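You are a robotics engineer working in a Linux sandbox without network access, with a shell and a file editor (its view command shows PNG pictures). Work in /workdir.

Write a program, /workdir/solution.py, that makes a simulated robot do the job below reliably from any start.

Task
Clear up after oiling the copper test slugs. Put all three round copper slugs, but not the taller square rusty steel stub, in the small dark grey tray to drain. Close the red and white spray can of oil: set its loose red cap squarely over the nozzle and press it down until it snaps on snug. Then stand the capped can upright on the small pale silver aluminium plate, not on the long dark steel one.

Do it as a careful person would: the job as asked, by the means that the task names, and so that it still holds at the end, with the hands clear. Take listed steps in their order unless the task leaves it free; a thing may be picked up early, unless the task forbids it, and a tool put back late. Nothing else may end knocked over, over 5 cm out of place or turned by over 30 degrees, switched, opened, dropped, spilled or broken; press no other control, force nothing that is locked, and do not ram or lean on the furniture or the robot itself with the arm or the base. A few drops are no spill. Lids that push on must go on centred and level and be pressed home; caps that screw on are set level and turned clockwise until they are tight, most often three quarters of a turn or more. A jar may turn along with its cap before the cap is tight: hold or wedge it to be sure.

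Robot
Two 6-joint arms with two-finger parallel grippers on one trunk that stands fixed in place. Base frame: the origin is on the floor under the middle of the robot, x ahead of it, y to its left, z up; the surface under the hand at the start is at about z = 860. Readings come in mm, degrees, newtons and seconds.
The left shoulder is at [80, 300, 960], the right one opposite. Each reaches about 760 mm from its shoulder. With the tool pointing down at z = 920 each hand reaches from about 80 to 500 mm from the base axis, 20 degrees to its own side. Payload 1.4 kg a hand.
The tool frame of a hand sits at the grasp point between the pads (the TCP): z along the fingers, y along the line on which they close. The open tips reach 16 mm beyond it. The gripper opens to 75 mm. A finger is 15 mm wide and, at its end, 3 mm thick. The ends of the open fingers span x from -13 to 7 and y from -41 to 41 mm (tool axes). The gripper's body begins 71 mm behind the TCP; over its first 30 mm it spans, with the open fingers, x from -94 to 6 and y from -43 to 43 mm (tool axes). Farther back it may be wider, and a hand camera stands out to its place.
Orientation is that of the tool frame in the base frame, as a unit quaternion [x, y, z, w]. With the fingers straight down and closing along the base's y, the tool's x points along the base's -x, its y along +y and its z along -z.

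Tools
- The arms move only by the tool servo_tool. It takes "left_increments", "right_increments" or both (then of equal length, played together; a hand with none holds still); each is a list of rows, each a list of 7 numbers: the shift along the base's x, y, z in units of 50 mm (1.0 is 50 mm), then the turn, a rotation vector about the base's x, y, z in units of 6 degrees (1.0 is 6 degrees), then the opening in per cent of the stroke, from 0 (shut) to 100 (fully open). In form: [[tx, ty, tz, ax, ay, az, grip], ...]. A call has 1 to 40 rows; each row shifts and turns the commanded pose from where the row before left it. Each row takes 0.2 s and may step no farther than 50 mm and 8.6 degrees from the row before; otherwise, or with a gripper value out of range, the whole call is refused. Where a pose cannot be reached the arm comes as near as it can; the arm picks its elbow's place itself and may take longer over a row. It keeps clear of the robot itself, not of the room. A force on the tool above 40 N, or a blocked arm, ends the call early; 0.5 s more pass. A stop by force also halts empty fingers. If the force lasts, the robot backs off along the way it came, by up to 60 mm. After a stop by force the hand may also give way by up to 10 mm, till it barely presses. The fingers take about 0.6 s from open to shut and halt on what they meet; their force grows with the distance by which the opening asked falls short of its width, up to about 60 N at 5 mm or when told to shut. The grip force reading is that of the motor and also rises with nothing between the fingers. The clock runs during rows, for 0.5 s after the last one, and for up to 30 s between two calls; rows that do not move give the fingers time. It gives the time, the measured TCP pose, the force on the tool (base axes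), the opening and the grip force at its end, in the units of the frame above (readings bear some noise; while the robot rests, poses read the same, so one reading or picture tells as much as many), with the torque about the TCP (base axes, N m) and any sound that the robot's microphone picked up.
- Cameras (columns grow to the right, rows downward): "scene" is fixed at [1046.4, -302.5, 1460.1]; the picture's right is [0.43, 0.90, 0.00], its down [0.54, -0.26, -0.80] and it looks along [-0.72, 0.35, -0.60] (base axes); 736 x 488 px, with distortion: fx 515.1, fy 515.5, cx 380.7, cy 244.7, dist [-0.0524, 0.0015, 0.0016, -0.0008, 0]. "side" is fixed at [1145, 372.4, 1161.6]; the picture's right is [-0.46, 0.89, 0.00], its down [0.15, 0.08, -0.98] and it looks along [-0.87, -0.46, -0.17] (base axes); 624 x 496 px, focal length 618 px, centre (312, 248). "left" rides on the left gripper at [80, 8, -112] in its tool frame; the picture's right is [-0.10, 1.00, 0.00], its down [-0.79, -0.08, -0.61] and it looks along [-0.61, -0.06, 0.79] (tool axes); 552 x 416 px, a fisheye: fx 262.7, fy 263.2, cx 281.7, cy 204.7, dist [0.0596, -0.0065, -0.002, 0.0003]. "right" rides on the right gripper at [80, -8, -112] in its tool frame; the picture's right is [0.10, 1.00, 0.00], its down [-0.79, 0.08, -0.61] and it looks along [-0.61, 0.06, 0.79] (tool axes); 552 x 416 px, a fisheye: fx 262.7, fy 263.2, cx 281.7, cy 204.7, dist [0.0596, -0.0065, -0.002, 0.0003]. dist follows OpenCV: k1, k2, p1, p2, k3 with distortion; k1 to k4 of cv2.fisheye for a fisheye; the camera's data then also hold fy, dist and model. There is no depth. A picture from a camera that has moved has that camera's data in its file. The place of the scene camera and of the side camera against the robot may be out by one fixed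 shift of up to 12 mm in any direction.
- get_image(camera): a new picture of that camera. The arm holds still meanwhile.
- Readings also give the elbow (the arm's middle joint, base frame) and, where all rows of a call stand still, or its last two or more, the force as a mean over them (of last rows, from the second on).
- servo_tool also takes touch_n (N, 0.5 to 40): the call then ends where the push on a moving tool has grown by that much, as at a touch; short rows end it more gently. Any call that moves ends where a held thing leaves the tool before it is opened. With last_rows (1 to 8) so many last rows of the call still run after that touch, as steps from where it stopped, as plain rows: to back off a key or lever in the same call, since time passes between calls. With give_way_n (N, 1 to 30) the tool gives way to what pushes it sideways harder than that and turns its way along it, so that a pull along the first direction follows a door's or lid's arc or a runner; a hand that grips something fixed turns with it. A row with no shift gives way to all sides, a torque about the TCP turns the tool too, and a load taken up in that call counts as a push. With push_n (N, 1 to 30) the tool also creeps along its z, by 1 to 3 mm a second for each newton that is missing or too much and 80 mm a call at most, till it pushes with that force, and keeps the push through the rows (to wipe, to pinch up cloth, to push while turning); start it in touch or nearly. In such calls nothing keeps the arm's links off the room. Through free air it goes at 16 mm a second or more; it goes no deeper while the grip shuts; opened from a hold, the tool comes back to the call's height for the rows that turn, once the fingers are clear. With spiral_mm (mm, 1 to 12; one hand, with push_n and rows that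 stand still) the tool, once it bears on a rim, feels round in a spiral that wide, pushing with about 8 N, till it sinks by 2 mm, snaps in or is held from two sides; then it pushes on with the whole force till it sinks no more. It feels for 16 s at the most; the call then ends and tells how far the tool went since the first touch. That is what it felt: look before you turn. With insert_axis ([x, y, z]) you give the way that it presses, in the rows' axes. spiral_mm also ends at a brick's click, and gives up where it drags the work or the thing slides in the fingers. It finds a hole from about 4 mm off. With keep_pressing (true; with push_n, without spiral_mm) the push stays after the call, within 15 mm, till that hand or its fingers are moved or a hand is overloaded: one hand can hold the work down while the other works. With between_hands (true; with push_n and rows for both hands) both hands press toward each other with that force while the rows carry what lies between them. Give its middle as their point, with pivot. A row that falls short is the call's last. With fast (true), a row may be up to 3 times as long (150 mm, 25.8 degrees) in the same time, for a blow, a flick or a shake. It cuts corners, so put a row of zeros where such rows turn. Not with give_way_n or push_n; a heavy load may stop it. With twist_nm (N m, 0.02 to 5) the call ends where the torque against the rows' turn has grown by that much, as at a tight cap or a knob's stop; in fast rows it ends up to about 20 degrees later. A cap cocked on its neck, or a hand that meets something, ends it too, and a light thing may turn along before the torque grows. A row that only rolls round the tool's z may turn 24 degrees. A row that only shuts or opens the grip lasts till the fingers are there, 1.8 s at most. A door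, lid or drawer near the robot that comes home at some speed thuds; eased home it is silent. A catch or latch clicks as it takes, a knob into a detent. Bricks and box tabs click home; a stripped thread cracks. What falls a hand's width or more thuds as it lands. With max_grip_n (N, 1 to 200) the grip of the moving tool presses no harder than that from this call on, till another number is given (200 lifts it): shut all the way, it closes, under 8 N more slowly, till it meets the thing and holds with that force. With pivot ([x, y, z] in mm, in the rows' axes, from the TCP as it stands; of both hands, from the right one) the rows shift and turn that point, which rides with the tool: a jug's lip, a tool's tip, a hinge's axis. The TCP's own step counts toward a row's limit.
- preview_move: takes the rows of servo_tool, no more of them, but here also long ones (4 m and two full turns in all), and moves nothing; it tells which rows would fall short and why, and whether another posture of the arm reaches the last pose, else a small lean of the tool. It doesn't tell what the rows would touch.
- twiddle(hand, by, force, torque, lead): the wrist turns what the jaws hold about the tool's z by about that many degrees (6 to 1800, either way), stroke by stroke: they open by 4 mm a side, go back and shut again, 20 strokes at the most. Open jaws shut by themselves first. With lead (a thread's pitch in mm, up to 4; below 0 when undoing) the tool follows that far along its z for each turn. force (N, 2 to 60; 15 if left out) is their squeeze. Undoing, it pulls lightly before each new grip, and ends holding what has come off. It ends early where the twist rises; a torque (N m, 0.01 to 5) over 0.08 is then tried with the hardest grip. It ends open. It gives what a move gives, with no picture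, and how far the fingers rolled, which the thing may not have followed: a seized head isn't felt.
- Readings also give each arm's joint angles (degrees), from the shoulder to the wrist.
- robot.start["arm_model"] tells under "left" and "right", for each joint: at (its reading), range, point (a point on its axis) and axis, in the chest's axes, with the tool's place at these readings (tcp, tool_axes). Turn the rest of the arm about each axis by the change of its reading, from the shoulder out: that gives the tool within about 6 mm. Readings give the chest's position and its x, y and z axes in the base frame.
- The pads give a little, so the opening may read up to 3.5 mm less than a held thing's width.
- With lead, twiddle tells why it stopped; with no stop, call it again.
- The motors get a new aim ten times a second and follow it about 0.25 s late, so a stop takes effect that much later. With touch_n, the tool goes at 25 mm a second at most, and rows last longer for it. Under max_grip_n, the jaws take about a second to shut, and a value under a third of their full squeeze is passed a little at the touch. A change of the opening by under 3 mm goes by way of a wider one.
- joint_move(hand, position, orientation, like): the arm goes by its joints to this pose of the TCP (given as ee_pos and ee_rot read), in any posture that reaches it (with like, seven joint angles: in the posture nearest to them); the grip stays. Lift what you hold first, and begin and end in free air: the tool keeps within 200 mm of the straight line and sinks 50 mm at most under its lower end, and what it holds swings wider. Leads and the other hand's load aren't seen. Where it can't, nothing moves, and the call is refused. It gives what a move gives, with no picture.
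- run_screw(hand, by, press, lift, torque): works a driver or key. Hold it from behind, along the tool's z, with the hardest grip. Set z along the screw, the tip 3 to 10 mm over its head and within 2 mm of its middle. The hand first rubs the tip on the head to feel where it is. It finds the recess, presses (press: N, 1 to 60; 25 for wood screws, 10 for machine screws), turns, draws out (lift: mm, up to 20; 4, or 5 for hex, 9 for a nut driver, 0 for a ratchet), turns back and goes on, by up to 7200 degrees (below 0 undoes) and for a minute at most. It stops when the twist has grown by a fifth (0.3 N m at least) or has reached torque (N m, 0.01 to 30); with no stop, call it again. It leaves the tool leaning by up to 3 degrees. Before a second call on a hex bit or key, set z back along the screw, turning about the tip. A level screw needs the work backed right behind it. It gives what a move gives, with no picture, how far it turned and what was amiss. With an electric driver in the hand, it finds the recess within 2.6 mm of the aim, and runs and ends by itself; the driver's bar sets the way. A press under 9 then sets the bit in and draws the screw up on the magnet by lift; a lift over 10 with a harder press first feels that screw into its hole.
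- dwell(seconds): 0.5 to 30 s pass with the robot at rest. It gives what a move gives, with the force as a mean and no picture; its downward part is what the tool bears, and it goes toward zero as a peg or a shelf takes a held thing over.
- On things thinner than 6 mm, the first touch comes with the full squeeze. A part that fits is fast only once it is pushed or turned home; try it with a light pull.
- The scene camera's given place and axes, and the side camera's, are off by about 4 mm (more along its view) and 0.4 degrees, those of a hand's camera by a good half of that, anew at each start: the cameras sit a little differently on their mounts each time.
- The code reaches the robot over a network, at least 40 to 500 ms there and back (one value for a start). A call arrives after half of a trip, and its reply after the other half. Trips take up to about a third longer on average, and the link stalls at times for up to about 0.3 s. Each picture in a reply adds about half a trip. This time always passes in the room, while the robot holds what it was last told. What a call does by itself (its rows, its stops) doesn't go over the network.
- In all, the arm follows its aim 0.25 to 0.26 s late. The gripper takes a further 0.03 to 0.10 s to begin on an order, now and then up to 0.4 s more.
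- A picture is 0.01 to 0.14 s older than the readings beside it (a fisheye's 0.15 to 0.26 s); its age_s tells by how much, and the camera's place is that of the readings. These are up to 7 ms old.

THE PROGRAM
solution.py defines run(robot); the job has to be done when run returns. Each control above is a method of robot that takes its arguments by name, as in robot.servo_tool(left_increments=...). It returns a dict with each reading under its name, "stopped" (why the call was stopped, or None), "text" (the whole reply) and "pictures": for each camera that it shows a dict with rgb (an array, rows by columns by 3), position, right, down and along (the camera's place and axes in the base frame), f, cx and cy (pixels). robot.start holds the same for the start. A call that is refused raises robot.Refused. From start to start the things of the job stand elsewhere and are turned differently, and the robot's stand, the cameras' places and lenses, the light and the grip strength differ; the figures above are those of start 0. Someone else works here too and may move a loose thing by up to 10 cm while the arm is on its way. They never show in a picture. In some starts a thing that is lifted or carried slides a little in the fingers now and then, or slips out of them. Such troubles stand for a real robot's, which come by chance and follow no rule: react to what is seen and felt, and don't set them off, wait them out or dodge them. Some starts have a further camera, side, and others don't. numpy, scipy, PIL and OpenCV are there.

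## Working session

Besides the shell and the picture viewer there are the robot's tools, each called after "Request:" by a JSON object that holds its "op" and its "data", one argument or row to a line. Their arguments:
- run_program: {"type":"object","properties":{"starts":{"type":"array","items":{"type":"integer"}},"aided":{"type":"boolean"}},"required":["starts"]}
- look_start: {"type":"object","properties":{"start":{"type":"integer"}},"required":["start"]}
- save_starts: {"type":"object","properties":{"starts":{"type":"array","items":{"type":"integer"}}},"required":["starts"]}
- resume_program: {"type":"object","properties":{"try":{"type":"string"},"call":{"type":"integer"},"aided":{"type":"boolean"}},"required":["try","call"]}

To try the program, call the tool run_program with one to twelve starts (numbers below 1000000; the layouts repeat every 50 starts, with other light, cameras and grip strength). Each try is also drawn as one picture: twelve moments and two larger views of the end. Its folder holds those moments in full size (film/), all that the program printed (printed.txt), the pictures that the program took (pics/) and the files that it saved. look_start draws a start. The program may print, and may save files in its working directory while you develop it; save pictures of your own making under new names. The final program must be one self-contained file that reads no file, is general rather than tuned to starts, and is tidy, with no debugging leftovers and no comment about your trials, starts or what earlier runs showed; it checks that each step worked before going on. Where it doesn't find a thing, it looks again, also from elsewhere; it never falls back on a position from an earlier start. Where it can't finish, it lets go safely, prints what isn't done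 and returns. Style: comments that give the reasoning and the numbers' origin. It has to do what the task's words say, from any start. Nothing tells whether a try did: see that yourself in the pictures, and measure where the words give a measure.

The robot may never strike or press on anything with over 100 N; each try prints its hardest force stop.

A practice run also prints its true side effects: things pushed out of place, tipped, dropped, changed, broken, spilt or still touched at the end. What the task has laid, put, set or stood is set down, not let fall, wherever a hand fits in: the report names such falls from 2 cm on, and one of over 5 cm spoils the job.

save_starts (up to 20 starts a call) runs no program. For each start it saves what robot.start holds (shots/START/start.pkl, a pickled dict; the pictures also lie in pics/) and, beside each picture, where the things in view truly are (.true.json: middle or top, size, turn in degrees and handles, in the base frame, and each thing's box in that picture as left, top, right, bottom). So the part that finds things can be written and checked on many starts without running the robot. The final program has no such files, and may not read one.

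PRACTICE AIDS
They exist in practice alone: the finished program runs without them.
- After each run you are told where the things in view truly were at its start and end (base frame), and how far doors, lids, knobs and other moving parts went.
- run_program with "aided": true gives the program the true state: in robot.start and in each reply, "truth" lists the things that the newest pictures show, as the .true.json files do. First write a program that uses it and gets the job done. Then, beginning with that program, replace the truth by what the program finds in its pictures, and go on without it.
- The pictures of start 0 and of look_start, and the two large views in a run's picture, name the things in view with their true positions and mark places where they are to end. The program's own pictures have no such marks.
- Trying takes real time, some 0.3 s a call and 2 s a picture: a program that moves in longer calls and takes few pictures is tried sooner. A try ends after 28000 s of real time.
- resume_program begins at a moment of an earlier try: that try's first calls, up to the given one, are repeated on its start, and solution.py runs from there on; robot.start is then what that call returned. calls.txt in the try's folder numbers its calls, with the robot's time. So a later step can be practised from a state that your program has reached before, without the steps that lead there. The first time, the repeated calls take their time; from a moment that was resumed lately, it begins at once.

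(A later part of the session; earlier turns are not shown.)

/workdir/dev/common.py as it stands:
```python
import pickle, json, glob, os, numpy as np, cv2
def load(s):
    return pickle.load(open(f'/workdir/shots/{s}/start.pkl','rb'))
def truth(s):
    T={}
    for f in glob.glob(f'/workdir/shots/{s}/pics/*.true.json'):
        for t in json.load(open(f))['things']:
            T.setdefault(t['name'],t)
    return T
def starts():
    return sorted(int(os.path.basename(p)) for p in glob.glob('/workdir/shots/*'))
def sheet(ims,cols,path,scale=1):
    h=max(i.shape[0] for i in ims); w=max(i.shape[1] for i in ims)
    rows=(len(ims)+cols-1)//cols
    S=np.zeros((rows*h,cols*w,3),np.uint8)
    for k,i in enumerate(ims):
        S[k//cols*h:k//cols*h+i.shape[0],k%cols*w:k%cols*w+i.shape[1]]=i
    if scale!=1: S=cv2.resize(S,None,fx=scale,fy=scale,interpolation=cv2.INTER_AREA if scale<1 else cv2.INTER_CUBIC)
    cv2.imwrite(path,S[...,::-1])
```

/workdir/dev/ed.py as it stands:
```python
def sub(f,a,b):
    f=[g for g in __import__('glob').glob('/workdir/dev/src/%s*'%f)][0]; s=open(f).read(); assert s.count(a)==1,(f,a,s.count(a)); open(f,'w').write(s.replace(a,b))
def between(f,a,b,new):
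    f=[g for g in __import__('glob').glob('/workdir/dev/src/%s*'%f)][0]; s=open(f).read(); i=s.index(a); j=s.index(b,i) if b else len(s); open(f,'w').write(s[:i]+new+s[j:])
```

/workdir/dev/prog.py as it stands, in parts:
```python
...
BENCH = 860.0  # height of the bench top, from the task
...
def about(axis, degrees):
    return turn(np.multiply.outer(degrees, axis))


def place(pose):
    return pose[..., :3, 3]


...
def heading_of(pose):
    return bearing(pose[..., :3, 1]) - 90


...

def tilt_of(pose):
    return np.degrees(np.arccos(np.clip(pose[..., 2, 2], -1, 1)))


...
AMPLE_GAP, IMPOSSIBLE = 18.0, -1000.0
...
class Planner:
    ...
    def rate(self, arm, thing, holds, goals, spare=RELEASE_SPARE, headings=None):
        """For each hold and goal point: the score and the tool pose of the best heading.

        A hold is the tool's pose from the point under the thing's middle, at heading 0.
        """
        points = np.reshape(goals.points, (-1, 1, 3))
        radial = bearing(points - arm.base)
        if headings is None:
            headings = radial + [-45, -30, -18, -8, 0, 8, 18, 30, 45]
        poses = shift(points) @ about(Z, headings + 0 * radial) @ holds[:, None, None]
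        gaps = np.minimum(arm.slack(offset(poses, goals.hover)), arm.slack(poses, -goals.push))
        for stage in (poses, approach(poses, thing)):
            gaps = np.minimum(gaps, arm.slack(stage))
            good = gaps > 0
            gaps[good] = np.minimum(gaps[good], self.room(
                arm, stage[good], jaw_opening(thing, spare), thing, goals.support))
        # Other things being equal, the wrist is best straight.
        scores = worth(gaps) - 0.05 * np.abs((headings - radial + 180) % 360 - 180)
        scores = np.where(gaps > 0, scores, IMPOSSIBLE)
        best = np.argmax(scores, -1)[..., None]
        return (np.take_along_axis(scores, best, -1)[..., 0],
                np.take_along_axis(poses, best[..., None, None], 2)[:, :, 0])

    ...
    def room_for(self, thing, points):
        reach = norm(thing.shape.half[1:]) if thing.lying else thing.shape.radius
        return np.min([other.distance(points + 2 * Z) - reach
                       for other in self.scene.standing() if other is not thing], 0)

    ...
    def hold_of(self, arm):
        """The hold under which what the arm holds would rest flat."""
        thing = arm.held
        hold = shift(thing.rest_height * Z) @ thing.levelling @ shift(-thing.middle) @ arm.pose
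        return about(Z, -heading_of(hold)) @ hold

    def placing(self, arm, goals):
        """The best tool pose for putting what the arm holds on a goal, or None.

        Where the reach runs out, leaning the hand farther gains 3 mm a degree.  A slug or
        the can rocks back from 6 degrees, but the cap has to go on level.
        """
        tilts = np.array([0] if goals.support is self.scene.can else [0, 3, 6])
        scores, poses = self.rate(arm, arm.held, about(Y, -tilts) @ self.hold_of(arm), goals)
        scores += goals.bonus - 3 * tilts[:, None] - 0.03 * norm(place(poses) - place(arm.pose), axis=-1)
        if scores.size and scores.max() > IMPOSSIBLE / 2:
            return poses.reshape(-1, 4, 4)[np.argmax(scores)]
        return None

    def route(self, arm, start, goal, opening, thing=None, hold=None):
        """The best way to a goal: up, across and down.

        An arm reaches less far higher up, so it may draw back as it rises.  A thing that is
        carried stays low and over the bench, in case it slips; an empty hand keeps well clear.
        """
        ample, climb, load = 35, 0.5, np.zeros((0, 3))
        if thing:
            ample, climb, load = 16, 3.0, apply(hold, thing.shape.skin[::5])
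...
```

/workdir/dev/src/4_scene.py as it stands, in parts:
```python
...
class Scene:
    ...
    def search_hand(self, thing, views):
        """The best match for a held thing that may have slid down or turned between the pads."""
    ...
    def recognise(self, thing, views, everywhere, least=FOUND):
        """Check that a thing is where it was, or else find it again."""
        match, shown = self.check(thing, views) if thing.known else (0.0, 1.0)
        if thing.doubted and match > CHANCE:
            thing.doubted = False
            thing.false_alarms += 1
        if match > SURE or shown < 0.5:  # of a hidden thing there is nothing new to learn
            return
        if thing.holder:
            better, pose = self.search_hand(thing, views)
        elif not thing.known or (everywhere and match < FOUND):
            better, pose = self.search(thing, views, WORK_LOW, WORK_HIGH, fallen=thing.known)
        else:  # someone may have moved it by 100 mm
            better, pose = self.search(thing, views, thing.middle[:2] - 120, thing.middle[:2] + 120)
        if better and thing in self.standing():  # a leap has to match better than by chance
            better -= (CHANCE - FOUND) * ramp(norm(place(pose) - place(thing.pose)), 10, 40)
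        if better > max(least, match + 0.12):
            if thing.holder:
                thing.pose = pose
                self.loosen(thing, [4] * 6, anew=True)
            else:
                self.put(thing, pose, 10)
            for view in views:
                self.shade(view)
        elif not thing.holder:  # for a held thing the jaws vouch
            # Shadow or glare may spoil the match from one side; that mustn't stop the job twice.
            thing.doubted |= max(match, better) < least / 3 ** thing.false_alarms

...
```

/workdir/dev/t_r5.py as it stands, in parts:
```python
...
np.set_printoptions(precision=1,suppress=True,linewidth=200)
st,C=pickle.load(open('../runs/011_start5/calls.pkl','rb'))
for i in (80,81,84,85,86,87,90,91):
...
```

```bash
cd /workdir/dev; cat src/6_job.py; cat build.sh; cat hooks.py; cat t_sl.py; cat bench.py
```

```text
# ---------------------------------------------------------------- the job

# Further places and headings from which the left hand (mirrored: the right) overlooks the bench.
LOOKOUTS = [([400, 130, 1120], -5), ([430, 400, 1120], -55)]


class Replan(Setback):
    """Something is not as planned, but the estimates are up to date."""


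class Job:
    def __init__(self, robot):
        self.scene = Scene(robot)
        self.planner = Planner(self.scene)
        self.arms = self.scene.arms

    # ---- getting about and looking

    def begin(self):
        """The hands may start round or beside a thing: straight up, then back and up."""
        for arm in self.arms:
            raised = shift(70 * Z) @ arm.pose
            back = tool_pose([arm.rest[0, 3] - 20, raised[1, 3], 1060], 0, 25)
            arm.go([raised], speed=120)
            arm.go([back, arm.rest], speed=300)

    def travel(self, arm, goal):
        """Go to a goal, with a halt for a look before the arm comes nearer to anything than it
        is sure of its own place."""
        thing = arm.held
        if norm(place(goal) - place(arm.target)) > 60:
            arm.came_from = arm.target
        for halts_left in (3, 2, 1, 0):
            route = self.planner.route(arm, arm.target, goal, arm.opening, thing, thing and thing.local)
            if route.cost >= BLOCKED and goal is not arm.rest:
                raise Setback(f"the {arm.name} arm has no clear way")
            doubt = arm.doubt(route.poses)
            unsure = np.flatnonzero((route.room < doubt) & (doubt > 6))
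            halt = max(unsure[0], 1) if len(unsure) and halts_left else None
            arm.go(route.poses[:halt], speed=170 if thing else 300)
            if halt is None:
                return
            if goal is arm.rest:
                self.scene.look(arm)
            else:
                self.look(arm)

    def rest(self, arm):
        if norm(place(arm.target) - place(arm.rest)) < 40:
            return
        # An arm that has reached round the can has to go back the way it came.
        if self.planner.route(arm, arm.target, arm.rest, arm.opening).cost >= BLOCKED:
            with suppress(Setback):
                self.travel(arm, arm.came_from)
        self.travel(arm, arm.rest)

    def look(self, arm, needed=None, trusted=None):
        """Look, and break off if a thing has been moved, or if one that matters has gone."""
        before = [(thing, thing.middle, thing.doubted) for thing in self.scene.standing()]
        self.scene.look(arm)
        for thing, _, doubted in before:
            matters = thing is needed or not (doubted or arm.held or thing is trusted)
            if thing.doubted and matters:
                raise Setback(f"the {thing.name} is not to be seen where it was")
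        for thing, middle, _ in before:
            if norm(thing.middle - middle) > 15:
                raise Replan(f"the {thing.name} has been moved")

    def survey(self):
        """Find every thing; for one that is missing, look again from elsewhere."""
        for arm in self.arms:
            self.rest(arm)
        self.scene.survey()
        for (point, heading), arm in itertools.product(LOOKOUTS, self.arms):
            if self.missing():
                arm.go([tool_pose(np.multiply(point, [1, arm.side, 1]), heading * arm.side, 35)], speed=300)
                self.scene.survey()
                arm.go([arm.rest], speed=300)

    def missing(self):
        return [thing for thing in self.scene.things if not thing.known or thing.doubted]

    def settle(self, arm, aim, tolerance, tries=3, **things):
        """Go to aim() and look, until the hand is there to within the tolerance, level."""
        for _ in range(tries):
            arm.go([aim()], speed=80)
            arm.centre()
            self.look(arm, **things)
            miss = norm((place(aim()) - place(arm.pose))[:2])
            if miss < tolerance:
                return
        if miss > 3 * tolerance:
            raise Replan(f"the {arm.name} hand stays {miss:.0f} mm off its aim")

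    # ---- picking up and setting down

    def pick(self, move):
        arm, thing = move.arm, move.thing
        for other in self.arms:
            if other is not arm:
                self.rest(other)
        planned_at = thing.middle

        def grasp():  # it follows the thing as the estimate of its place improves
            return shift(thing.middle - planned_at) @ move.grasp

        arm.set_opening(jaw_opening(thing, PICK_SPARE))
        self.travel(arm, approach(grasp(), thing))
        self.settle(arm, lambda: approach(grasp(), thing), 2.0, needed=thing)
        if arm.slack(grasp()) < -2:
            raise Replan(f"the {thing.name} lies farther off than it seemed")
        # Friction leaves a sinking hand about 4 mm high.  Between the fingers the thing is in
        # deep shadow, so there the jaws are the better judge of it.
        self.settle(arm, lambda: shift(-3 * Z) @ grasp(), 3.0, tries=2, trusted=thing)
        arm.set_opening(0)
        width = arm.opening
        if abs(width - 2 * thing.shape.radius) > 5:  # the pads give by up to 3.5 mm
            arm.set_opening(jaw_opening(thing, PICK_SPARE))
            arm.go([approach(arm.target, thing)], speed=80)
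            raise Setback(f"the jaws closed to {width:.0f} mm, not on the {thing.name}")
        self.scene.attach(thing, arm)
        arm.go([arm.target], push=thing.shape.weight, rest=0)
        arm.go([shift(LIFT * Z) @ arm.target], speed=80)
        self.look(arm)

    def deliver(self, arm, find_goals):
        """Bring what the arm holds over a goal, until a look finds it there, and put it on."""
        thing = arm.held
        for _ in range(4):
            goals = find_goals(thing)
            pose = self.planner.placing(arm, goals)
            if pose is None:
                raise Setback(f"the {thing.name} can't be put in its place with this hold")
            step = difference(arm.target, offset(pose, goals.hover))
            if norm(step[:3]) < 20 and norm(step[3:]) < 12:
                if goals.support is self.scene.can:
                    return self.put_cap_on(arm, heading_of(pose), goals.hover[2])
                return self.set_down(arm, pose, goals.hover)
            self.travel(arm, offset(pose, goals.hover))
            self.look(arm, goals.support)
        raise Setback(f"the place for the {thing.name} keeps changing")

    def set_down(self, arm, pose, hover):
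        thing = arm.held
        arm.go([offset(pose, hover)], speed=80)
        arm.go([shift(height * Z) @ pose for height in (min(hover[2], 35), 12)], speed=60)
        arm.centre(1.5)
        # The height is unsure by some millimetres, so the thing is felt down: the push turns
        # from bearing its weight to 2.5 N downward, and then to nothing.
        arm.go([pose], speed=40)
        arm.go([arm.target], push=-2.5, rest=2)
        arm.go([arm.target], push=0)
        self.scene.detach(arm)
        arm.set_opening(jaw_opening(thing, RELEASE_SPARE))
        arm.go([approach(arm.target, thing)], speed=80)
        self.look(arm, thing)

    def put_cap_on(self, arm, heading, hover):
        scene, cap, can = self.scene, self.scene.cap, self.scene.can

        def aim(height):
            return (shift(place(can.pose) + (CAP_SEAT + height) * Z) @ about(Z, heading)
                    @ self.planner.hold_of(arm))

        for _ in range(3):
            self.settle(arm, lambda: aim(hover), 2.0, needed=can)
            arm.sounds = []
            try:
                # Here the rim is round the nozzle and the top of the dome, but still free.
                self.settle(arm, lambda: aim(14), 1.2, tries=4, needed=can)
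                arm.go([aim(0)], push=-3, speed=25)
                for push in np.arange(6, HARDEST_PUSH + 1, 2):
                    if not arm.heard("snap"):
                        arm.go([arm.target], push=-push, rest=0)
                arm.go([arm.target], push=0)
            except Setback:
                if not arm.heard("snap"):  # whatever follows must not drag the can along
                    arm.go([shift((aim(hover) - arm.target)[2, 3] * Z) @ arm.target], push=0, speed=60)
                    raise
            if arm.heard("snap"):
                scene.things.remove(cap)
                can.shape, arm.held = CAPPED_CAN, None
                arm.set_opening(FULL_OPENING)
                arm.go([approach(arm.target, cap)], speed=80)
                return self.look(arm, can)
            print("The cap did not snap on; lifting it to try again.")
        arm.go([aim(hover)], speed=60)
        raise Setback("the cap does not snap on")

    def empty_hands(self):
        """Stand on the bench whatever a hand still holds; note what has slipped out."""
        for arm in self.arms:
            thing = arm.held
            if not thing:
                continue
            with suppress(Setback):  # after a slip the jaws may still be closing
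                arm.set_opening(0)
            if arm.opening < 3:
                print(f"The {thing.name} has slipped out of the {arm.name} hand.")
                self.scene.detach(arm)
                thing.doubted = True
                arm.go([offset(arm.target, [-15, 0, 30])], push=0, speed=80)
                continue
            # What hangs by a narrower part, such as the can by its valve, is not carried far.
            near, arm.held_width = thing.middle if arm.slipped else None, arm.opening
            arm.go([arm.target], push=thing.shape.weight)
            self.scene.look(arm)
            self.deliver(arm, partial(self.planner.bench_spots, near=near))

    # ---- the steps in their order

    def steps_left(self):
        """(what is not done, the things to move for it, where they go)."""
        scene, planner, steps = self.scene, self.planner, []

        def rests_on(thing, support, margin):
            return (thing.known and support.known and not thing.doubted and not thing.holder
                    and support.covers(thing.middle, margin))

        slugs = [slug for slug in scene.slugs if not rests_on(slug, scene.tray, 10)]
        if slugs:
            steps.append((f"{len(slugs)} of the slugs not in the tray", slugs, planner.tray_spots))
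        if scene.cap in scene.things:
            steps.append(("the cap not on the can", [scene.cap], planner.can_top))
        if not rests_on(scene.can, scene.plate, 30) or scene.can.lying:
            steps.append(("the can not on the aluminium plate", [scene.can], planner.plate_spots))
        return steps

    def work(self):
        """Move one thing after the other, until a survey shows that nothing is left to do."""
        move, surveyed = None, False
        for _ in range(30):  # five moves do the job; the rest allows for detours and setbacks
            try:
                if not (surveyed and self.steps_left()):
                    self.empty_hands()
                    self.survey()
                    lost = [thing.name for thing in self.missing() if thing is not self.scene.stub]
                    if lost:
                        return print("Not found: " + ", ".join(lost) + ".")
                    if not self.steps_left():
                        return
                    self.planner.mark_ground()
                    surveyed = True
                if not (move and move.arm.held):
                    _, things, find_goals = self.steps_left()[0]
                    move = self.planner.next_move(things, find_goals)
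                    if move.score < IMPOSSIBLE / 2:
                        raise Setback(f"no hand has a clear way to move the {things[0].name}")
                    self.pick(move)
                self.deliver(move.arm, move.find_goals)
            except Replan as news:
                print(f"Planning anew: {news}.")
            except Setback as setback:
                print(f"Setback: {setback}.")
                surveyed = False

    def withdraw(self):
        self.empty_hands()
        for arm in self.arms:
            self.rest(arm)


def run(robot):
    job = Job(robot)
    for stage in (job.begin, job.work, job.withdraw):
        try:
            stage()
        except (Setback, robot.Refused) as trouble:
            print(f"Broken off: {trouble}.")
    left = [step[0] for step in job.steps_left()]
    print("Not done: " + "; ".join(left) + "." if left else "All done.")
cd /workdir/dev; cat src/[0-9]_*.py > prog.py
if [ "$1" = dev ]; then cat prog.py hooks.py > ../solution.py; fi
if [ "$1" = final ]; then cp prog.py ../solution.py; fi


# ================= development hooks (not part of the final program)
import pickle, time, sys, traceback
np.set_printoptions(precision=1, suppress=True, linewidth=200)
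_N={'can':'penetrating oil can','cap':'lid','tall slug':'tall copper slug','tray':'offcut tray','stub':'rusty steel stub','plate':'aluminium coupon'}
_OUT=[]; _T={}; _LOG=open('log.txt','w'); _K=[0]; _CALLS=[]; _CLOCK=[0]
def _log(*a): print(*a,file=_LOG,flush=True)
class _Spy:
    def __init__(s,r): s.r=r; s.start=r.start; s.Refused=r.Refused; s.note(r.start)
    def note(s,g):
        for t in g.get('truth',[]) or []: _T[t['name']]=t
        _CLOCK[0]=g.get('clock',_CLOCK[0]); return g
    def get_image(s,camera): g=s.note(s.r.get_image(camera=camera)); _CALLS.append(('image',camera,g)); return g
    def servo_tool(s,**k): g=s.note(s.r.servo_tool(**k)); _CALLS.append(('servo',k,g)); return g
def _err(t):
    ns=[_N[t.name]] if t.name in _N else ['medium copper slug','short copper slug']
    es=[t.middle-[0,0,7*(t.shape is CAPPED_CAN)]-_T[n]['centre'] for n in ns if n in _T]
    return min(es,key=norm) if es else np.zeros(3)
def _overlay(view,sc):
    im=view.rgb.copy()
    for t in sc.known():
        dp=view.depth_without(t)
        for o in view.outlines(t,60):
            uv=view.project(o.points)
            for p,v in zip(uv,view.visible(o.points,uv,dp)): cv2.circle(im,tuple(np.round(p.clip(-999,9999)*16).astype(int).tolist()),11,(0,255,0) if v else (0,0,255),-1,cv2.LINE_AA,4)
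    return im
_upd=Scene.update
def _update(sc,views,everywhere):
    t0=time.process_time(); before={t:t.middle for t in sc.known()}; _upd(sc,views,everywhere); _K[0]+=1
    _OUT.append(dict(c=len(_CALLS),things={t.name:(t.pose,t.shape is CAPPED_CAN,t.holder and t.holder.name) for t in sc.known()},arms={a.name:(a.pose,a.reading,a.opening,a.mount) for a in sc.arms},views=[(v.body.name,v.body.pose,v.mount) for v in views]))
    if len(_CALLS)>600: raise RuntimeError('too long')
    E={t:_err(t) for t in sc.known()}; mid=np.median([e for e in E.values()],0)*[1,1,0] if E else 0
    for v in views: sc.shade(v)
    _log('  L%d c%d t%.0f'%(_K[0],len(_CALLS),_CLOCK[0]),' '.join('%s%s:%.2f%s%s'%(t.name[:3],'?'*bool(t.doubted)+'*'*bool(t.holder),sc.check(t,views)[0],str((E[t]-mid).round(0).astype(int).tolist()).replace(' ','') if norm(E[t]-mid)>2.5 else '','>>%.0f'%norm(t.middle-before[t]) if t in before and norm(t.middle-before[t])>6 else '') for t in sc.known()),'%.1fs'%(time.process_time()-t0))
    for v in views:
        if v.body in sc.arms and not everywhere:
            a=v.body; _log('      at',place(a.pose),'lag',difference(a.target,a.pose),'err',difference(a.reading,a.pose),('held %s tilt %.1f'%(apply(inv(a.pose),a.held.middle[None])[0],tilt_of(a.held.pose))) if a.held else '')
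    ims=[_overlay(v,sc) for v in views]; h=max(i.shape[0] for i in ims)
    cv2.imwrite('L%03d.jpg'%_K[0],np.hstack([np.pad(i,((0,h-i.shape[0]),(0,0),(0,0))) for i in ims])[...,::-1])
Scene.update=_update
def _wrap(cls,name,fmt):
    f=getattr(cls,name)
    def g(*a,**k):
        t0=time.process_time(); r=f(*a,**k); _log(name,fmt(r,*a,**k),'%.1fs'%(time.process_time()-t0)); return r
    setattr(cls,name,g)
_wrap(Planner,'next_move',lambda m,*a:'%s %s score %.0f lean %.0f head %.0f relay %s'%(m.thing.name,m.arm.name,m.score,180-tilt_of(m.grasp),heading_of(m.grasp),getattr(m.find_goals,'keywords','')) if m.arm else 'NONE')
_wrap(Arm,'set_opening',lambda r,a,w,**k:'%s %.0f -> %.1f force %.0f'%(a.name,w,a.opening,a.reply[a.name+'_finger_force']))
_note=Arm.note
def _n(a,reply):
    _note(a,reply)
    if reply.get('heard') or reply['stopped']: _log('  !! c%d'%len(_CALLS),reply.get('heard'),reply['stopped'],'push %.1f'%a.push,'opening',a.opening)
Arm.note=_n
_print=print
def print(*a,**k):
    _print(*a,**k)
    if 'file' not in k: _print('PRINT',*a,file=_LOG,flush=True)
_run=run
def run(robot):
    spy=_Spy(robot)
    try: _run(spy)
    except Exception: _log(traceback.format_exc()); raise
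    finally:
        _log('END t%.0f'%_CLOCK[0],{n:(t['centre'],t.get('tilt')) for n,t in _T.items() if 'slug' in n or n in _N.values()})
        pickle.dump(_OUT,open('dump.pkl','wb')); pickle.dump((robot.start,_CALLS),open('calls.pkl','wb'))
from bench import *
import sys
K=int(sys.argv[2])
for k,sc,views in looks(sys.argv[1]):
    a=views[1].body
    if k==K-1: old={t:t.local for t in sc.things}; e=inv(a.reading)@a.pose
    if k==K:
      for trial in range(3):
        for t in sc.things: t.local=old[t]; t.doubted=False
        a.pose=a.reading@e; a.held=t=next(t for t in sc.things if t.holder)
        sc.covariance[:]=0
        for x in sc.things: sc.loosen(x,[2]*6 if x.holder else STANDING*0.7)
        for c in sc.cameras.values(): sc.loosen(c,[.7]*3+[.05]*3)
        sc.loosen(a,np.repeat([0.7+18/2.5,0.25+18/17],3))
        sc.update(views,False)
        print('err',difference(a.reading,a.pose),'held',t.middle-[0,0,7*(t.shape is CAPPED_CAN)],'tilt %.0f'%tilt_of(t.pose),'%.2f'%sc.check(t,views)[0],'plate',place(sc.plate.pose),sc.plate.doubted)
      break
import pickle,glob,numpy as np
from prog import *
np.set_printoptions(precision=2,suppress=True,linewidth=200)
def looks(run):
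    d=glob.glob('/workdir/runs/%s*'%run)[0]; start,calls=pickle.load(open(d+'/calls.pkl','rb'))
    class R: pass
    R.start=start; sc=Scene(R); allthings=list(sc.things)
    for k,o in enumerate(pickle.load(open(d+'/dump.pkl','rb'))):
        for a in sc.arms:
            a.pose,a.reading,op,a.mount=o['arms'][a.name]; a.reply={a.name+'_opening':op}; a.held=None
        sc.things=[t for t in allthings if t.name in o['things']]
        for t in sc.things:
            p,c,h=o['things'][t.name]; t.holder=next((a for a in sc.arms if a.name==h),None); t.pose=p
            if t is sc.can: t.shape=CAPPED_CAN if c else CAN
        pics={c[1]:c[2]['pictures'][c[1]] for c in calls[:o['c']] if c[0]=='image'}; views=[]
        for n,p,m in o['views']:
            b=sc.cameras.get(n) or next(a for a in sc.arms if a.name==n); b.pose=p
            views.append(View(pics[n],b,m)); sc.shade(views[-1])
        yield k+1,sc,views
def parts(v,t,blur):
    depth=v.depth_without(t); s=[]
    for o in v.outlines(t,40):
        px=v.project(o.points); sh=v.visible(o.points,px,depth)
        s.append('%s e%.2f(%.1f)'%(o.look,(v.edge_strength(o,px,blur)*sh).sum()/(sh.sum()+1e-6),sh.mean()))
        for look,m in o.marks:
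            if len(m):
                px=v.project(m); seen=v.visible(m,px,depth); s.append('%s c%.2f'%(look,((sample(v.colours[look],px)*seen).sum()+.8)/(seen.sum()+1)))
    return ' '.join(s)
def overlay(view,sc):
    im=view.rgb.copy()
    for t in sc.known():
        dp=view.depth_without(t)
        for o in view.outlines(t,60):
            uv=view.project(o.points)
            for p,v in zip(uv,view.visible(o.points,uv,dp)): cv2.circle(im,tuple(np.round(p.clip(-999,9999)*16).astype(int).tolist()),11,(0,255,0) if v else (0,0,255),-1,cv2.LINE_AA,4)
    return im
```

```bash
cd /workdir/dev; export OMP_NUM_THREADS=1 OPENBLAS_NUM_THREADS=1; cat t_sh.py; cat ed.py; ls ../runs
```

```text
from bench import *
import sys
for run in sys.argv[1].split(','):
  for k,sc,views in looks(run):
    for t in sc.things:
        if t.holder:
            m,sh=sc.check(t,views)
            if m<0.56:
                b,p=sc.search_hand(t,views); print(run,k,t.name,'op %.0f'%t.holder.opening,'%.2f sh %.2f -> %.2f'%(m,sh,b),difference(t.pose,p).round(0),'!!!' if b>max(m+.12,FOUND) else '')
def sub(f,a,b):
    f=[g for g in __import__('glob').glob('/workdir/dev/src/%s*'%f)][0]; s=open(f).read(); assert s.count(a)==1,(f,a,s.count(a)); open(f,'w').write(s.replace(a,b))
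def between(f,a,b,new):
    f=[g for g in __import__('glob').glob('/workdir/dev/src/%s*'%f)][0]; s=open(f).read(); i=s.index(a); j=s.index(b,i) if b else len(s); open(f,'w').write(s[:i]+new+s[j:])
003_start0
004_start0
005_start0
008_start0
008_start2
009_start0
010_start0
010_start2
011_start1
011_start3
011_start5
011_start6
011_start7
011_start8
012_start1
012_start16
012_start30
012_start39
012_start4
012_start5
013_start10
013_start11
013_start12
013_start13
013_start30
013_start9
014_start13
014_start14
014_start15
014_start17
014_start18
014_start19
```

```bash
cd /workdir/dev; export OMP_NUM_THREADS=1 OPENBLAS_NUM_THREADS=1; sh build.sh; sed -i "s/'!!!' if b>max(m+.12,FOUND)/'!!!' if b>m+.12/" t_sh.py
A=$(ls ../runs | grep -E '^01[23]' | tr '\n' ',' | sed 's/,$//'); B=$(ls ../runs | grep -E '^01[14]' | tr '\n' ',' | sed 's/,$//')
(timeout 500 python t_sh.py $A > /tmp/shA.txt 2>&1 &) ; timeout 500 python t_sh.py $B > /tmp/shB.txt 2>&1; sleep 20; cat /tmp/shA.txt /tmp/shB.txt | awk '{print}' | wc -l; cat /tmp/shA.txt /tmp/shB.txt | grep -E '!!!| 0\.[012][0-9] sh|Error'
```

```text
55
FileNotFoundError: [Errno 2] No such file or directory: '/workdir/runs/012_start1/dump.pkl'
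011_start1 8 second small slug op 28 0.54 sh 1.20 -> 0.67 [ 3. -1. -3.  0.  0.  0.] !!!
011_start1 50 can op 65 0.27 sh 1.57 -> 0.29 [ 0.  0. -2.  0.  0.  0.] 
014_start18 48 can op 65 0.17 sh 1.62 -> 0.22 [-9. -1.  2. -0.  5.  0.] 
014_start18 49 can op 65 0.18 sh 1.60 -> 0.21 [0. 0. 3. 0. 0. 0.] 
014_start18 50 can op 65 0.20 sh 1.58 -> 0.22 [  0.   0. -44.   0.   0.   0.] 
```

```bash
cd /workdir/dev; export OMP_NUM_THREADS=1 OPENBLAS_NUM_THREADS=1; ls ../runs/*/dump.pkl | sed 's#../runs/##;s#/dump.pkl##' | tr '\n' ' '; A=$(ls ../runs/01[23]*/dump.pkl | sed 's#../runs/##;s#/dump.pkl##' | tr '\n' ',' | sed 's/,$//'); timeout 550 python t_sh.py $A > /tmp/shA.txt 2>&1; cat /tmp/shA.txt | wc -l; cat /tmp/shA.txt | grep -E '!!!| 0\.[0123][0-9] sh|Error'; echo; grep -E ' 0\.[34][0-9] sh' /tmp/shB.txt
```

```text
011_start1 011_start3 011_start5 011_start6 011_start7 011_start8 012_start16 012_start30 012_start39 012_start4 013_start13 014_start13 014_start14 014_start15 014_start17 014_start18 014_start19 18
012_start16 51 can op 64 0.37 sh 1.66 -> 0.37 [0. 0. 0. 0. 0. 0.] 
012_start16 52 can op 64 0.36 sh 1.60 -> 0.36 [1. 0. 0. 0. 0. 0.] 
012_start30 20 second small slug op 28 0.53 sh 0.95 -> 0.67 [ 3.  1. -3.  0.  0.  0.] !!!
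012_start30 21 second small slug op 28 0.50 sh 0.97 -> 0.70 [ 2.  1. -3. -1.  5.  0.] !!!
012_start4 7 can op 14 0.07 sh 1.43 -> 0.36 [-18.  -7. -56.  -2.   5.  -0.] !!!
012_start4 8 can op 14 0.09 sh 1.48 -> 0.37 [-13.  -1. -51.  -0.   5.   0.] !!!
012_start4 71 can op 65 0.37 sh 1.51 -> 0.41 [-1. -0.  0.  0.  0.  0.] 
013_start13 7 second small slug op 28 0.38 sh 0.97 -> 0.46 [ 0.  0. -2.  0.  0.  0.] 
013_start13 9 second small slug op 28 0.56 sh 1.07 -> 0.69 [ 6.  2. -3.  0.  0.  0.] !!!
013_start13 10 second small slug op 28 0.56 sh 1.07 -> 0.72 [ 4.  1. -3.  0.  0.  0.] !!!

011_start1 49 can op 65 0.39 sh 1.49 -> 0.42 [ 0.  0. -2.  0.  0.  0.] 
011_start1 51 can op 65 0.34 sh 1.57 -> 0.36 [ 0.  0. -2.  0.  0.  0.] 
011_start3 46 can op 65 0.48 sh 1.58 -> 0.48 [0. 0. 0. 0. 0. 0.] 
011_start5 14 second small slug op 28 0.47 sh 1.18 -> 0.54 [ 1. -1. -2.  0.  0.  0.] 
011_start6 37 can op 65 0.49 sh 1.61 -> 0.49 [0. 0. 0. 0. 0. 0.] 
011_start6 38 can op 65 0.45 sh 1.67 -> 0.45 [0. 0. 0. 0. 0. 0.] 
011_start7 34 can op 65 0.46 sh 1.69 -> 0.46 [0. 0. 0. 0. 0. 0.] 
011_start7 35 can op 65 0.48 sh 1.69 -> 0.48 [ 0.  0. -2.  0.  0.  0.] 
011_start8 41 can op 65 0.47 sh 1.58 -> 0.47 [0. 0. 0. 0. 0. 0.] 
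011_start8 42 can op 65 0.49 sh 1.53 -> 0.49 [1. 0. 0. 0. 0. 0.] 
014_start13 6 second small slug op 28 0.49 sh 0.95 -> 0.49 [0. 0. 0. 0. 0. 0.] 
014_start13 47 can op 65 0.45 sh 1.41 -> 0.47 [ 0.  0. -2.  0.  0.  0.] 
014_start13 48 can op 65 0.41 sh 1.30 -> 0.44 [ 0.  0. -2.  0.  0.  0.] 
014_start14 38 can op 65 0.49 sh 1.66 -> 0.49 [0. 0. 0. 0. 0. 0.] 
014_start15 33 can op 65 0.48 sh 1.63 -> 0.49 [ 0.  0. -2.  0.  0.  0.] 
014_start17 45 can op 65 0.47 sh 1.66 -> 0.47 [0. 0. 0. 0. 0. 0.] 
014_start17 46 can op 65 0.43 sh 1.65 -> 0.46 [ 0.  0. -3.  0.  0.  0.] 
014_start18 16 second small slug op 28 0.49 sh 1.00 -> 0.58 [ 0.  0. -2.  0.  0.  0.] 
014_start18 17 second small slug op 28 0.48 sh 1.02 -> 0.58 [ 1. -1. -3.  3.  4. -0.] 
014_start18 47 can op 65 0.48 sh 1.68 -> 0.48 [ 0.  0. -2.  0.  0.  0.] 
014_start18 58 can op 65 0.47 sh 1.48 -> 0.47 [0. 0. 0. 0. 0. 0.] 
014_start18 59 can op 65 0.45 sh 1.54 -> 0.45 [0. 0. 0. 0. 0. 0.] 
```

```bash
cd /workdir/dev; d=$(ls -d ../runs/014_start18*); ls $d | head -5; f=$(find $d -name log.txt); grep -n -A26 'L12 c' $f | cut -c1-260
```

```text
L001.jpg
L002.jpg
L003.jpg
L004.jpg
L005.jpg
28:  L12 c62 t116 can:0.72 cap:0.77 tal:0.77 fir:0.71 sec*:0.56 tra:0.55 stu:0.56 pla:0.65[-1,-3,0] 0.5s
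29-      at [529.   48.2 900.9] lag [ 1.  -0.2 -3.1  0.4  0.7  0. ] err [  3.6  15.9 -16.1   2.4   3.9  -0.2] held [ 6.2 -0.2  4.9] tilt 1.5
30-  L13 c65 t120 can:0.39 cap:0.73 tal:0.75 fir:0.77 sec*:0.56 tra:0.59 stu:0.57 pla:0.70[-2,-2,0] 0.5s
31-      at [631.8 -15.2 950.1] lag [ 0.6  3.   7.2 -0.  -0.1 -0.4] err [  7.5  17.2 -14.4   2.4   3.3  -0.4] held [ 6.4 -0.3  4.7] tilt 1.1
32-  L14 c68 t124 can:0.48 cap:0.72 tal:0.76 fir:0.72 sec*:0.50[1,-1,2]>>8 tra:0.62 stu:0.52 pla:0.63[-2,-2,0] 0.5s
33-      at [628.8 -19.2 949.6] lag [-0.9 -1.  11.  -0.4 -0.5  0.1] err [  4.8  12.7 -17.    3.1   3.6  -0.2] held [ 6.4 -0.2  4. ] tilt 1.3
34-  L15 c71 t127 can:0.32 cap:0.73 tal:0.75 fir:0.76 sec*:0.56>>7 tra:0.58 stu:0.58 pla:0.69[-2,-2,0] 0.5s
35-      at [632.5 -14.7 951.5] lag [ 0.6  1.3 11.6 -0.1 -0.5 -0.6] err [  7.4  17.7 -17.2   2.5   3.5  -0.4] held [ 6.7 -0.2  4.4] tilt 0.7
36-  L16 c74 t130 can:0.58 cap:0.72 tal:0.76 fir:0.71 sec*:0.49>>7 tra:0.62 stu:0.52 pla:0.64[-2,-2,0] 0.5s
37-      at [629.5 -20.5 948.7] lag [-1.4 -0.9  7.6 -0.3 -0.1  0.1] err [  5.7  12.4 -17.3   3.2   3.5  -0.2] held [ 6.5 -0.2  3.9] tilt 0.8
38-PRINT Setback: the place for the second small slug keeps changing.
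39-set_opening left 0 -> 28.1 force 51 0.0s
40-  L17 c78 t134 can:0.59 cap:0.72 tal:0.76 fir:0.71 sec*:0.48 tra:0.62 stu:0.53 pla:0.63[-2,-2,0] 0.5s
41-      at [629.7 -20.4 949.2] lag [-1.2 -0.9  8.2 -0.2 -0.3  0.2] err [  5.8  12.5 -17.3   3.2   3.7  -0.2] held [ 6.5 -0.2  3.7] tilt 1.1
42-  L18 c81 t138 can:0.71 cap:0.77 tal:0.76 fir:0.76 sec*:0.53 tra:0.56 stu:0.55 pla:0.68[-1,-2,0] 0.5s
43-      at [525.3  45.  910.6] lag [ 0.7  3.   1.5  0.2 -0.  -0.2] err [  6.6  16.1 -16.3   2.6   3.7   0.9] held [ 6.8 -0.1  3.8] tilt 1.4
44-set_opening left 38 -> 38.2 force 0 0.0s
45-  L19 c92 t154 can:0.71 cap:0.77 tal:0.76 fir:0.78 sec:0.67 tra:0.54 stu:0.54 pla:0.66[-1,-2,0] 0.5s
46-      at [507.   46.9 923.1] lag [-2.7  0.6 -1.2  0.4  0.4 -0.2] err [  6.6  15.8 -15.7   2.6   3.3   0.9] 
47-  L20 c97 t158 can:0.67 cap:0.84 tal:0.73 fir:0.78 sec:0.72 tra:0.55 stu:0.57 pla:0.69[-1,-2,0] 1.1s
48-  L21 c97 t158 can:0.67 cap:0.84 tal:0.73 fir:0.78 sec:0.72 tra:0.55 stu:0.57 pla:0.68[-1,-2,0] 1.1s
49-next_move second small slug left score 16 lean 50 head -29 relay  0.4s
50-set_opening left 43 -> 42.8 force 0 0.0s
51-  L22 c101 t168 can:0.65 cap:0.80 tal:0.76 fir:0.75 sec:0.73 tra:0.53 stu:0.52 pla:0.66[-1,-3,0] 0.5s
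52-      at [498.4  68.7 927.3] lag [-2.2  3.5  2.6  0.1  0.2 -0.3] err [  5.6  17.9 -13.8   2.4   3.7   0.2] 
53-  L23 c108 t175 can:0.64 cap:0.77 tal:0.76 fir:0.77 sec:0.72 tra:0.53 stu:0.57 pla:0.64[-1,-3,0] 0.5s
54-      at [505.   49.2 926.7] lag [ 0.7 -1.2  2.5  0.3 -0.  -0.2] err [  5.8  18.  -14.4   2.4   3.6   0.1] 
```

```bash
cd /workdir/dev; export OMP_NUM_THREADS=1 OPENBLAS_NUM_THREADS=1; cat > e1.py <<'EOF'
from ed import *
between('5','    def placing(self, arm, goals):','    def route(self','''    def placing(self, arm, goals, changes):
        """The best tool pose for putting what the arm holds on a goal, or None.

        Where the reach runs out, leaning the hand farther gains 3 mm a degree.  A slug or
        the can rocks back from 6 degrees, but the cap has to go on level.  The more changes
        of mind there have been, the more it counts to stay as the hand is.
        """
        best, present = (IMPOSSIBLE / 2, None), heading_of(arm.target)
        for tilt in [0] if goals.support is self.scene.can else [0, 3, 6]:
            for headings in [None, present[None]] if changes else [None]:
                hold = about(Y, [-tilt]) @ self.hold_of(arm)
                (scores,), (poses,) = self.rate(arm, arm.held, hold, goals, headings=headings)
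                scores += (goals.bonus - 3 * tilt
                           - 0.03 * (1 + changes) * norm(place(poses) - place(arm.pose), axis=1)
                           - 0.15 * changes * angle_between(heading_of(poses), present))
                if scores.max(initial=-np.inf) > best[0]:
                    best = (scores.max(), poses[np.argmax(scores)])
        return best[1]

''')
sub('5','0.05 * np.abs((headings - radial + 180) % 360 - 180)','0.05 * angle_between(headings, radial)')
sub('1','''def tilt_of(pose):''','''def angle_between(one, other):
    return np.abs((one - other + 180) % 360 - 180)


def tilt_of(pose):''')
sub('6','''        for _ in range(4):
            goals = find_goals(thing)
            pose = self.planner.placing(arm, goals)''','''        for changes in range(5):
            goals = find_goals(thing)
            pose = self.planner.placing(arm, goals, changes)''')
sub('6','''        for halts_left in (3, 2, 1, 0):''','''        for halts_left in range(5, -1, -1):''')
sub('6','''            unsure = np.flatnonzero((route.room < doubt) & (doubt > 6))
            halt = max(unsure[0], 1) if len(unsure) and halts_left else None
''','''            unsure = (route.room < doubt) & (doubt > 6)
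            if thing is self.scene.can:
                # If it slides down in the jaws, it drags on the bench and shoves what lies
                # there.  So it is looked at just before it gets over such a thing, and after.
                feet = place(route.poses @ thing.local) * [1, 1, 0] + BENCH * Z
                gaps = self.planner.room_for(thing, feet)
                for least in (8, -20):
                    unsure |= (gaps < least) & (gaps[0] > least + 16)
            halt = max(np.argmax(unsure), 1) if unsure.any() and halts_left else None
''')
sub('4','''            better, pose = self.search_hand(thing, views)
''','''            (better, pose), least = self.search_hand(thing, views), 0
''')
EOF
python e1.py; sh build.sh; python t_sl.py 014_start18 48; cat t_fake.py | head -80
```

```text
err [ 0.71  5.64 13.22  1.11 -1.35  1.81] held [ 640.2  -257.06  941.78] tilt 7 0.48 plate [ 681.92 -319.88  860.  ] False
err [-10.05   5.48  14.84   0.5   -3.21   0.95] held [ 641.54 -253.37  945.14] tilt 6 0.61 plate [ 681.9  -319.99  860.  ] False
err [ 0.77  5.5  13.1   1.13 -1.4   1.88] held [ 640.22 -257.22  941.61] tilt 7 0.48 plate [ 682.08 -319.87  860.  ] False
"""Kinematic stand-in: exercises the job logic, with perception replaced by the truth."""
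import sys,time,io,contextlib
from common import *
import prog; from prog import *
from t_detect import NAMES
class Robot:
    class Refused(Exception): pass
    def __init__(s,n):
        s.start=load(n); s.r={k:v for k,v in s.start.items() if k!='pictures'}; T=truth(n); s.calls=0; s.rows=0; s.capped=False
        s.P={h:shift(s.r[h+'_ee_pos'])@turn(Rotation.from_quat(s.r[h+'_ee_rot']).as_rotvec(degrees=True)) for h in('left','right')}
        s.T={k:shift([*T[v]['centre'][:2],860])@about(Z,T[v].get('yaw') or 0) for k,v in {**NAMES,'first small slug':'medium copper slug','second small slug':'short copper slug'}.items()}
        s.held={}; s.cmd=dict(s.P)
    def servo_tool(s,**k):
        s.calls+=1; s.r=dict(s.r,stopped=None,heard=None)
        for h in s.P:
            rows=k.get(h+'_increments')
            if not rows: continue
            assert len(rows)<=40
            for r in rows:
                r=np.array(r); assert norm(r[:3])<=1 and norm(r[3:6])*6<=8.6 and 0<=r[6]<=100; s.rows+=1
                s.cmd[h]=moved(s.cmd[h],np.r_[r[:3]*50,r[3:6]*6])
            a=next(a for a in s.job.arms if a.name==h); s.P[h]=s.last_aim
            if h in s.held: s.T[s.held[h][0]]=s.P[h]@s.held[h][1]
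            w=r[6]*.75
            if h in s.held and w>s.held[h][2]: del s.held[h]
            if w==0 and h not in s.held:
                for t in s.job.scene.things:
                    if t.shape.radius and t.at(s.T[t.name]).distance(place(s.P[h]))<0: s.held[h]=(t.name,inv(s.P[h])@s.T[t.name],2*t.shape.radius)
            if h in s.held:
                w=s.held[h][2]
                if s.held[h][0]=='cap' and s.last_push<-11: s.r['heard']='snap'
            s.r.update({h+'_ee_pos':place(s.P[h]),h+'_ee_rot':Rotation.from_matrix(s.P[h][:3,:3]).as_quat(),h+'_opening':w})
        return s.r
def go(n):
    rb=Robot(n); job=rb.job=Job(rb); sc=job.scene; t0=time.time(); looks=[0]
    g=Arm.go
    def go_(a,poses,speed=150.,push=None,rest=1):
        rb.last_aim=a.to_reading(np.reshape(poses,(-1,4,4)))[-1]; rb.last_push=a.push if push is None else push; g(a,poses,speed,push,rest)
    def look(*a):
        looks[0]+=1
        for t in sc.things: t.pose=rb.T[t.name]; t.doubted=False
        sc.edge=sc.edge or sc.cap.middle[0]-78
    Arm.go=go_; sc.look=sc.survey=look
    o=Arm.set_opening
    def so(a,w,**k): rb.last_aim=a.reading; o(a,w,**k)
    Arm.set_opening=so
    out=io.StringIO()
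    try:
        with contextlib.redirect_stdout(out): job.begin(); job.work()
    finally: Arm.go=g; Arm.set_opening=o
    return n,[x[0] for x in job.steps_left()],rb.calls,'%.0fs robot'%(rb.rows*.2+rb.calls*.5),looks[0],'%.0fs'%(time.time()-t0),out.getvalue()[:300]
if __name__=='__main__':
    from multiprocessing import Pool
    for r in Pool(2).imap(go,eval(sys.argv[1])): print(r)
```

```bash
cd /workdir/dev; export OMP_NUM_THREADS=1 OPENBLAS_NUM_THREADS=1; timeout 550 python t_fake.py "[18,20,21,22,23,24]"; sh build.sh dev; cp prog.py prog_015.py
```

```text
(18, [], 126, '173s robot', 71, '8s', '')
(20, [], 124, '171s robot', 70, '11s', '')
(21, [], 121, '169s robot', 66, '7s', '')
(22, [], 121, '170s robot', 66, '20s', '')
(23, [], 130, '178s robot', 76, '10s', '')
(24, [], 151, '207s robot', 86, '31s', '')
```

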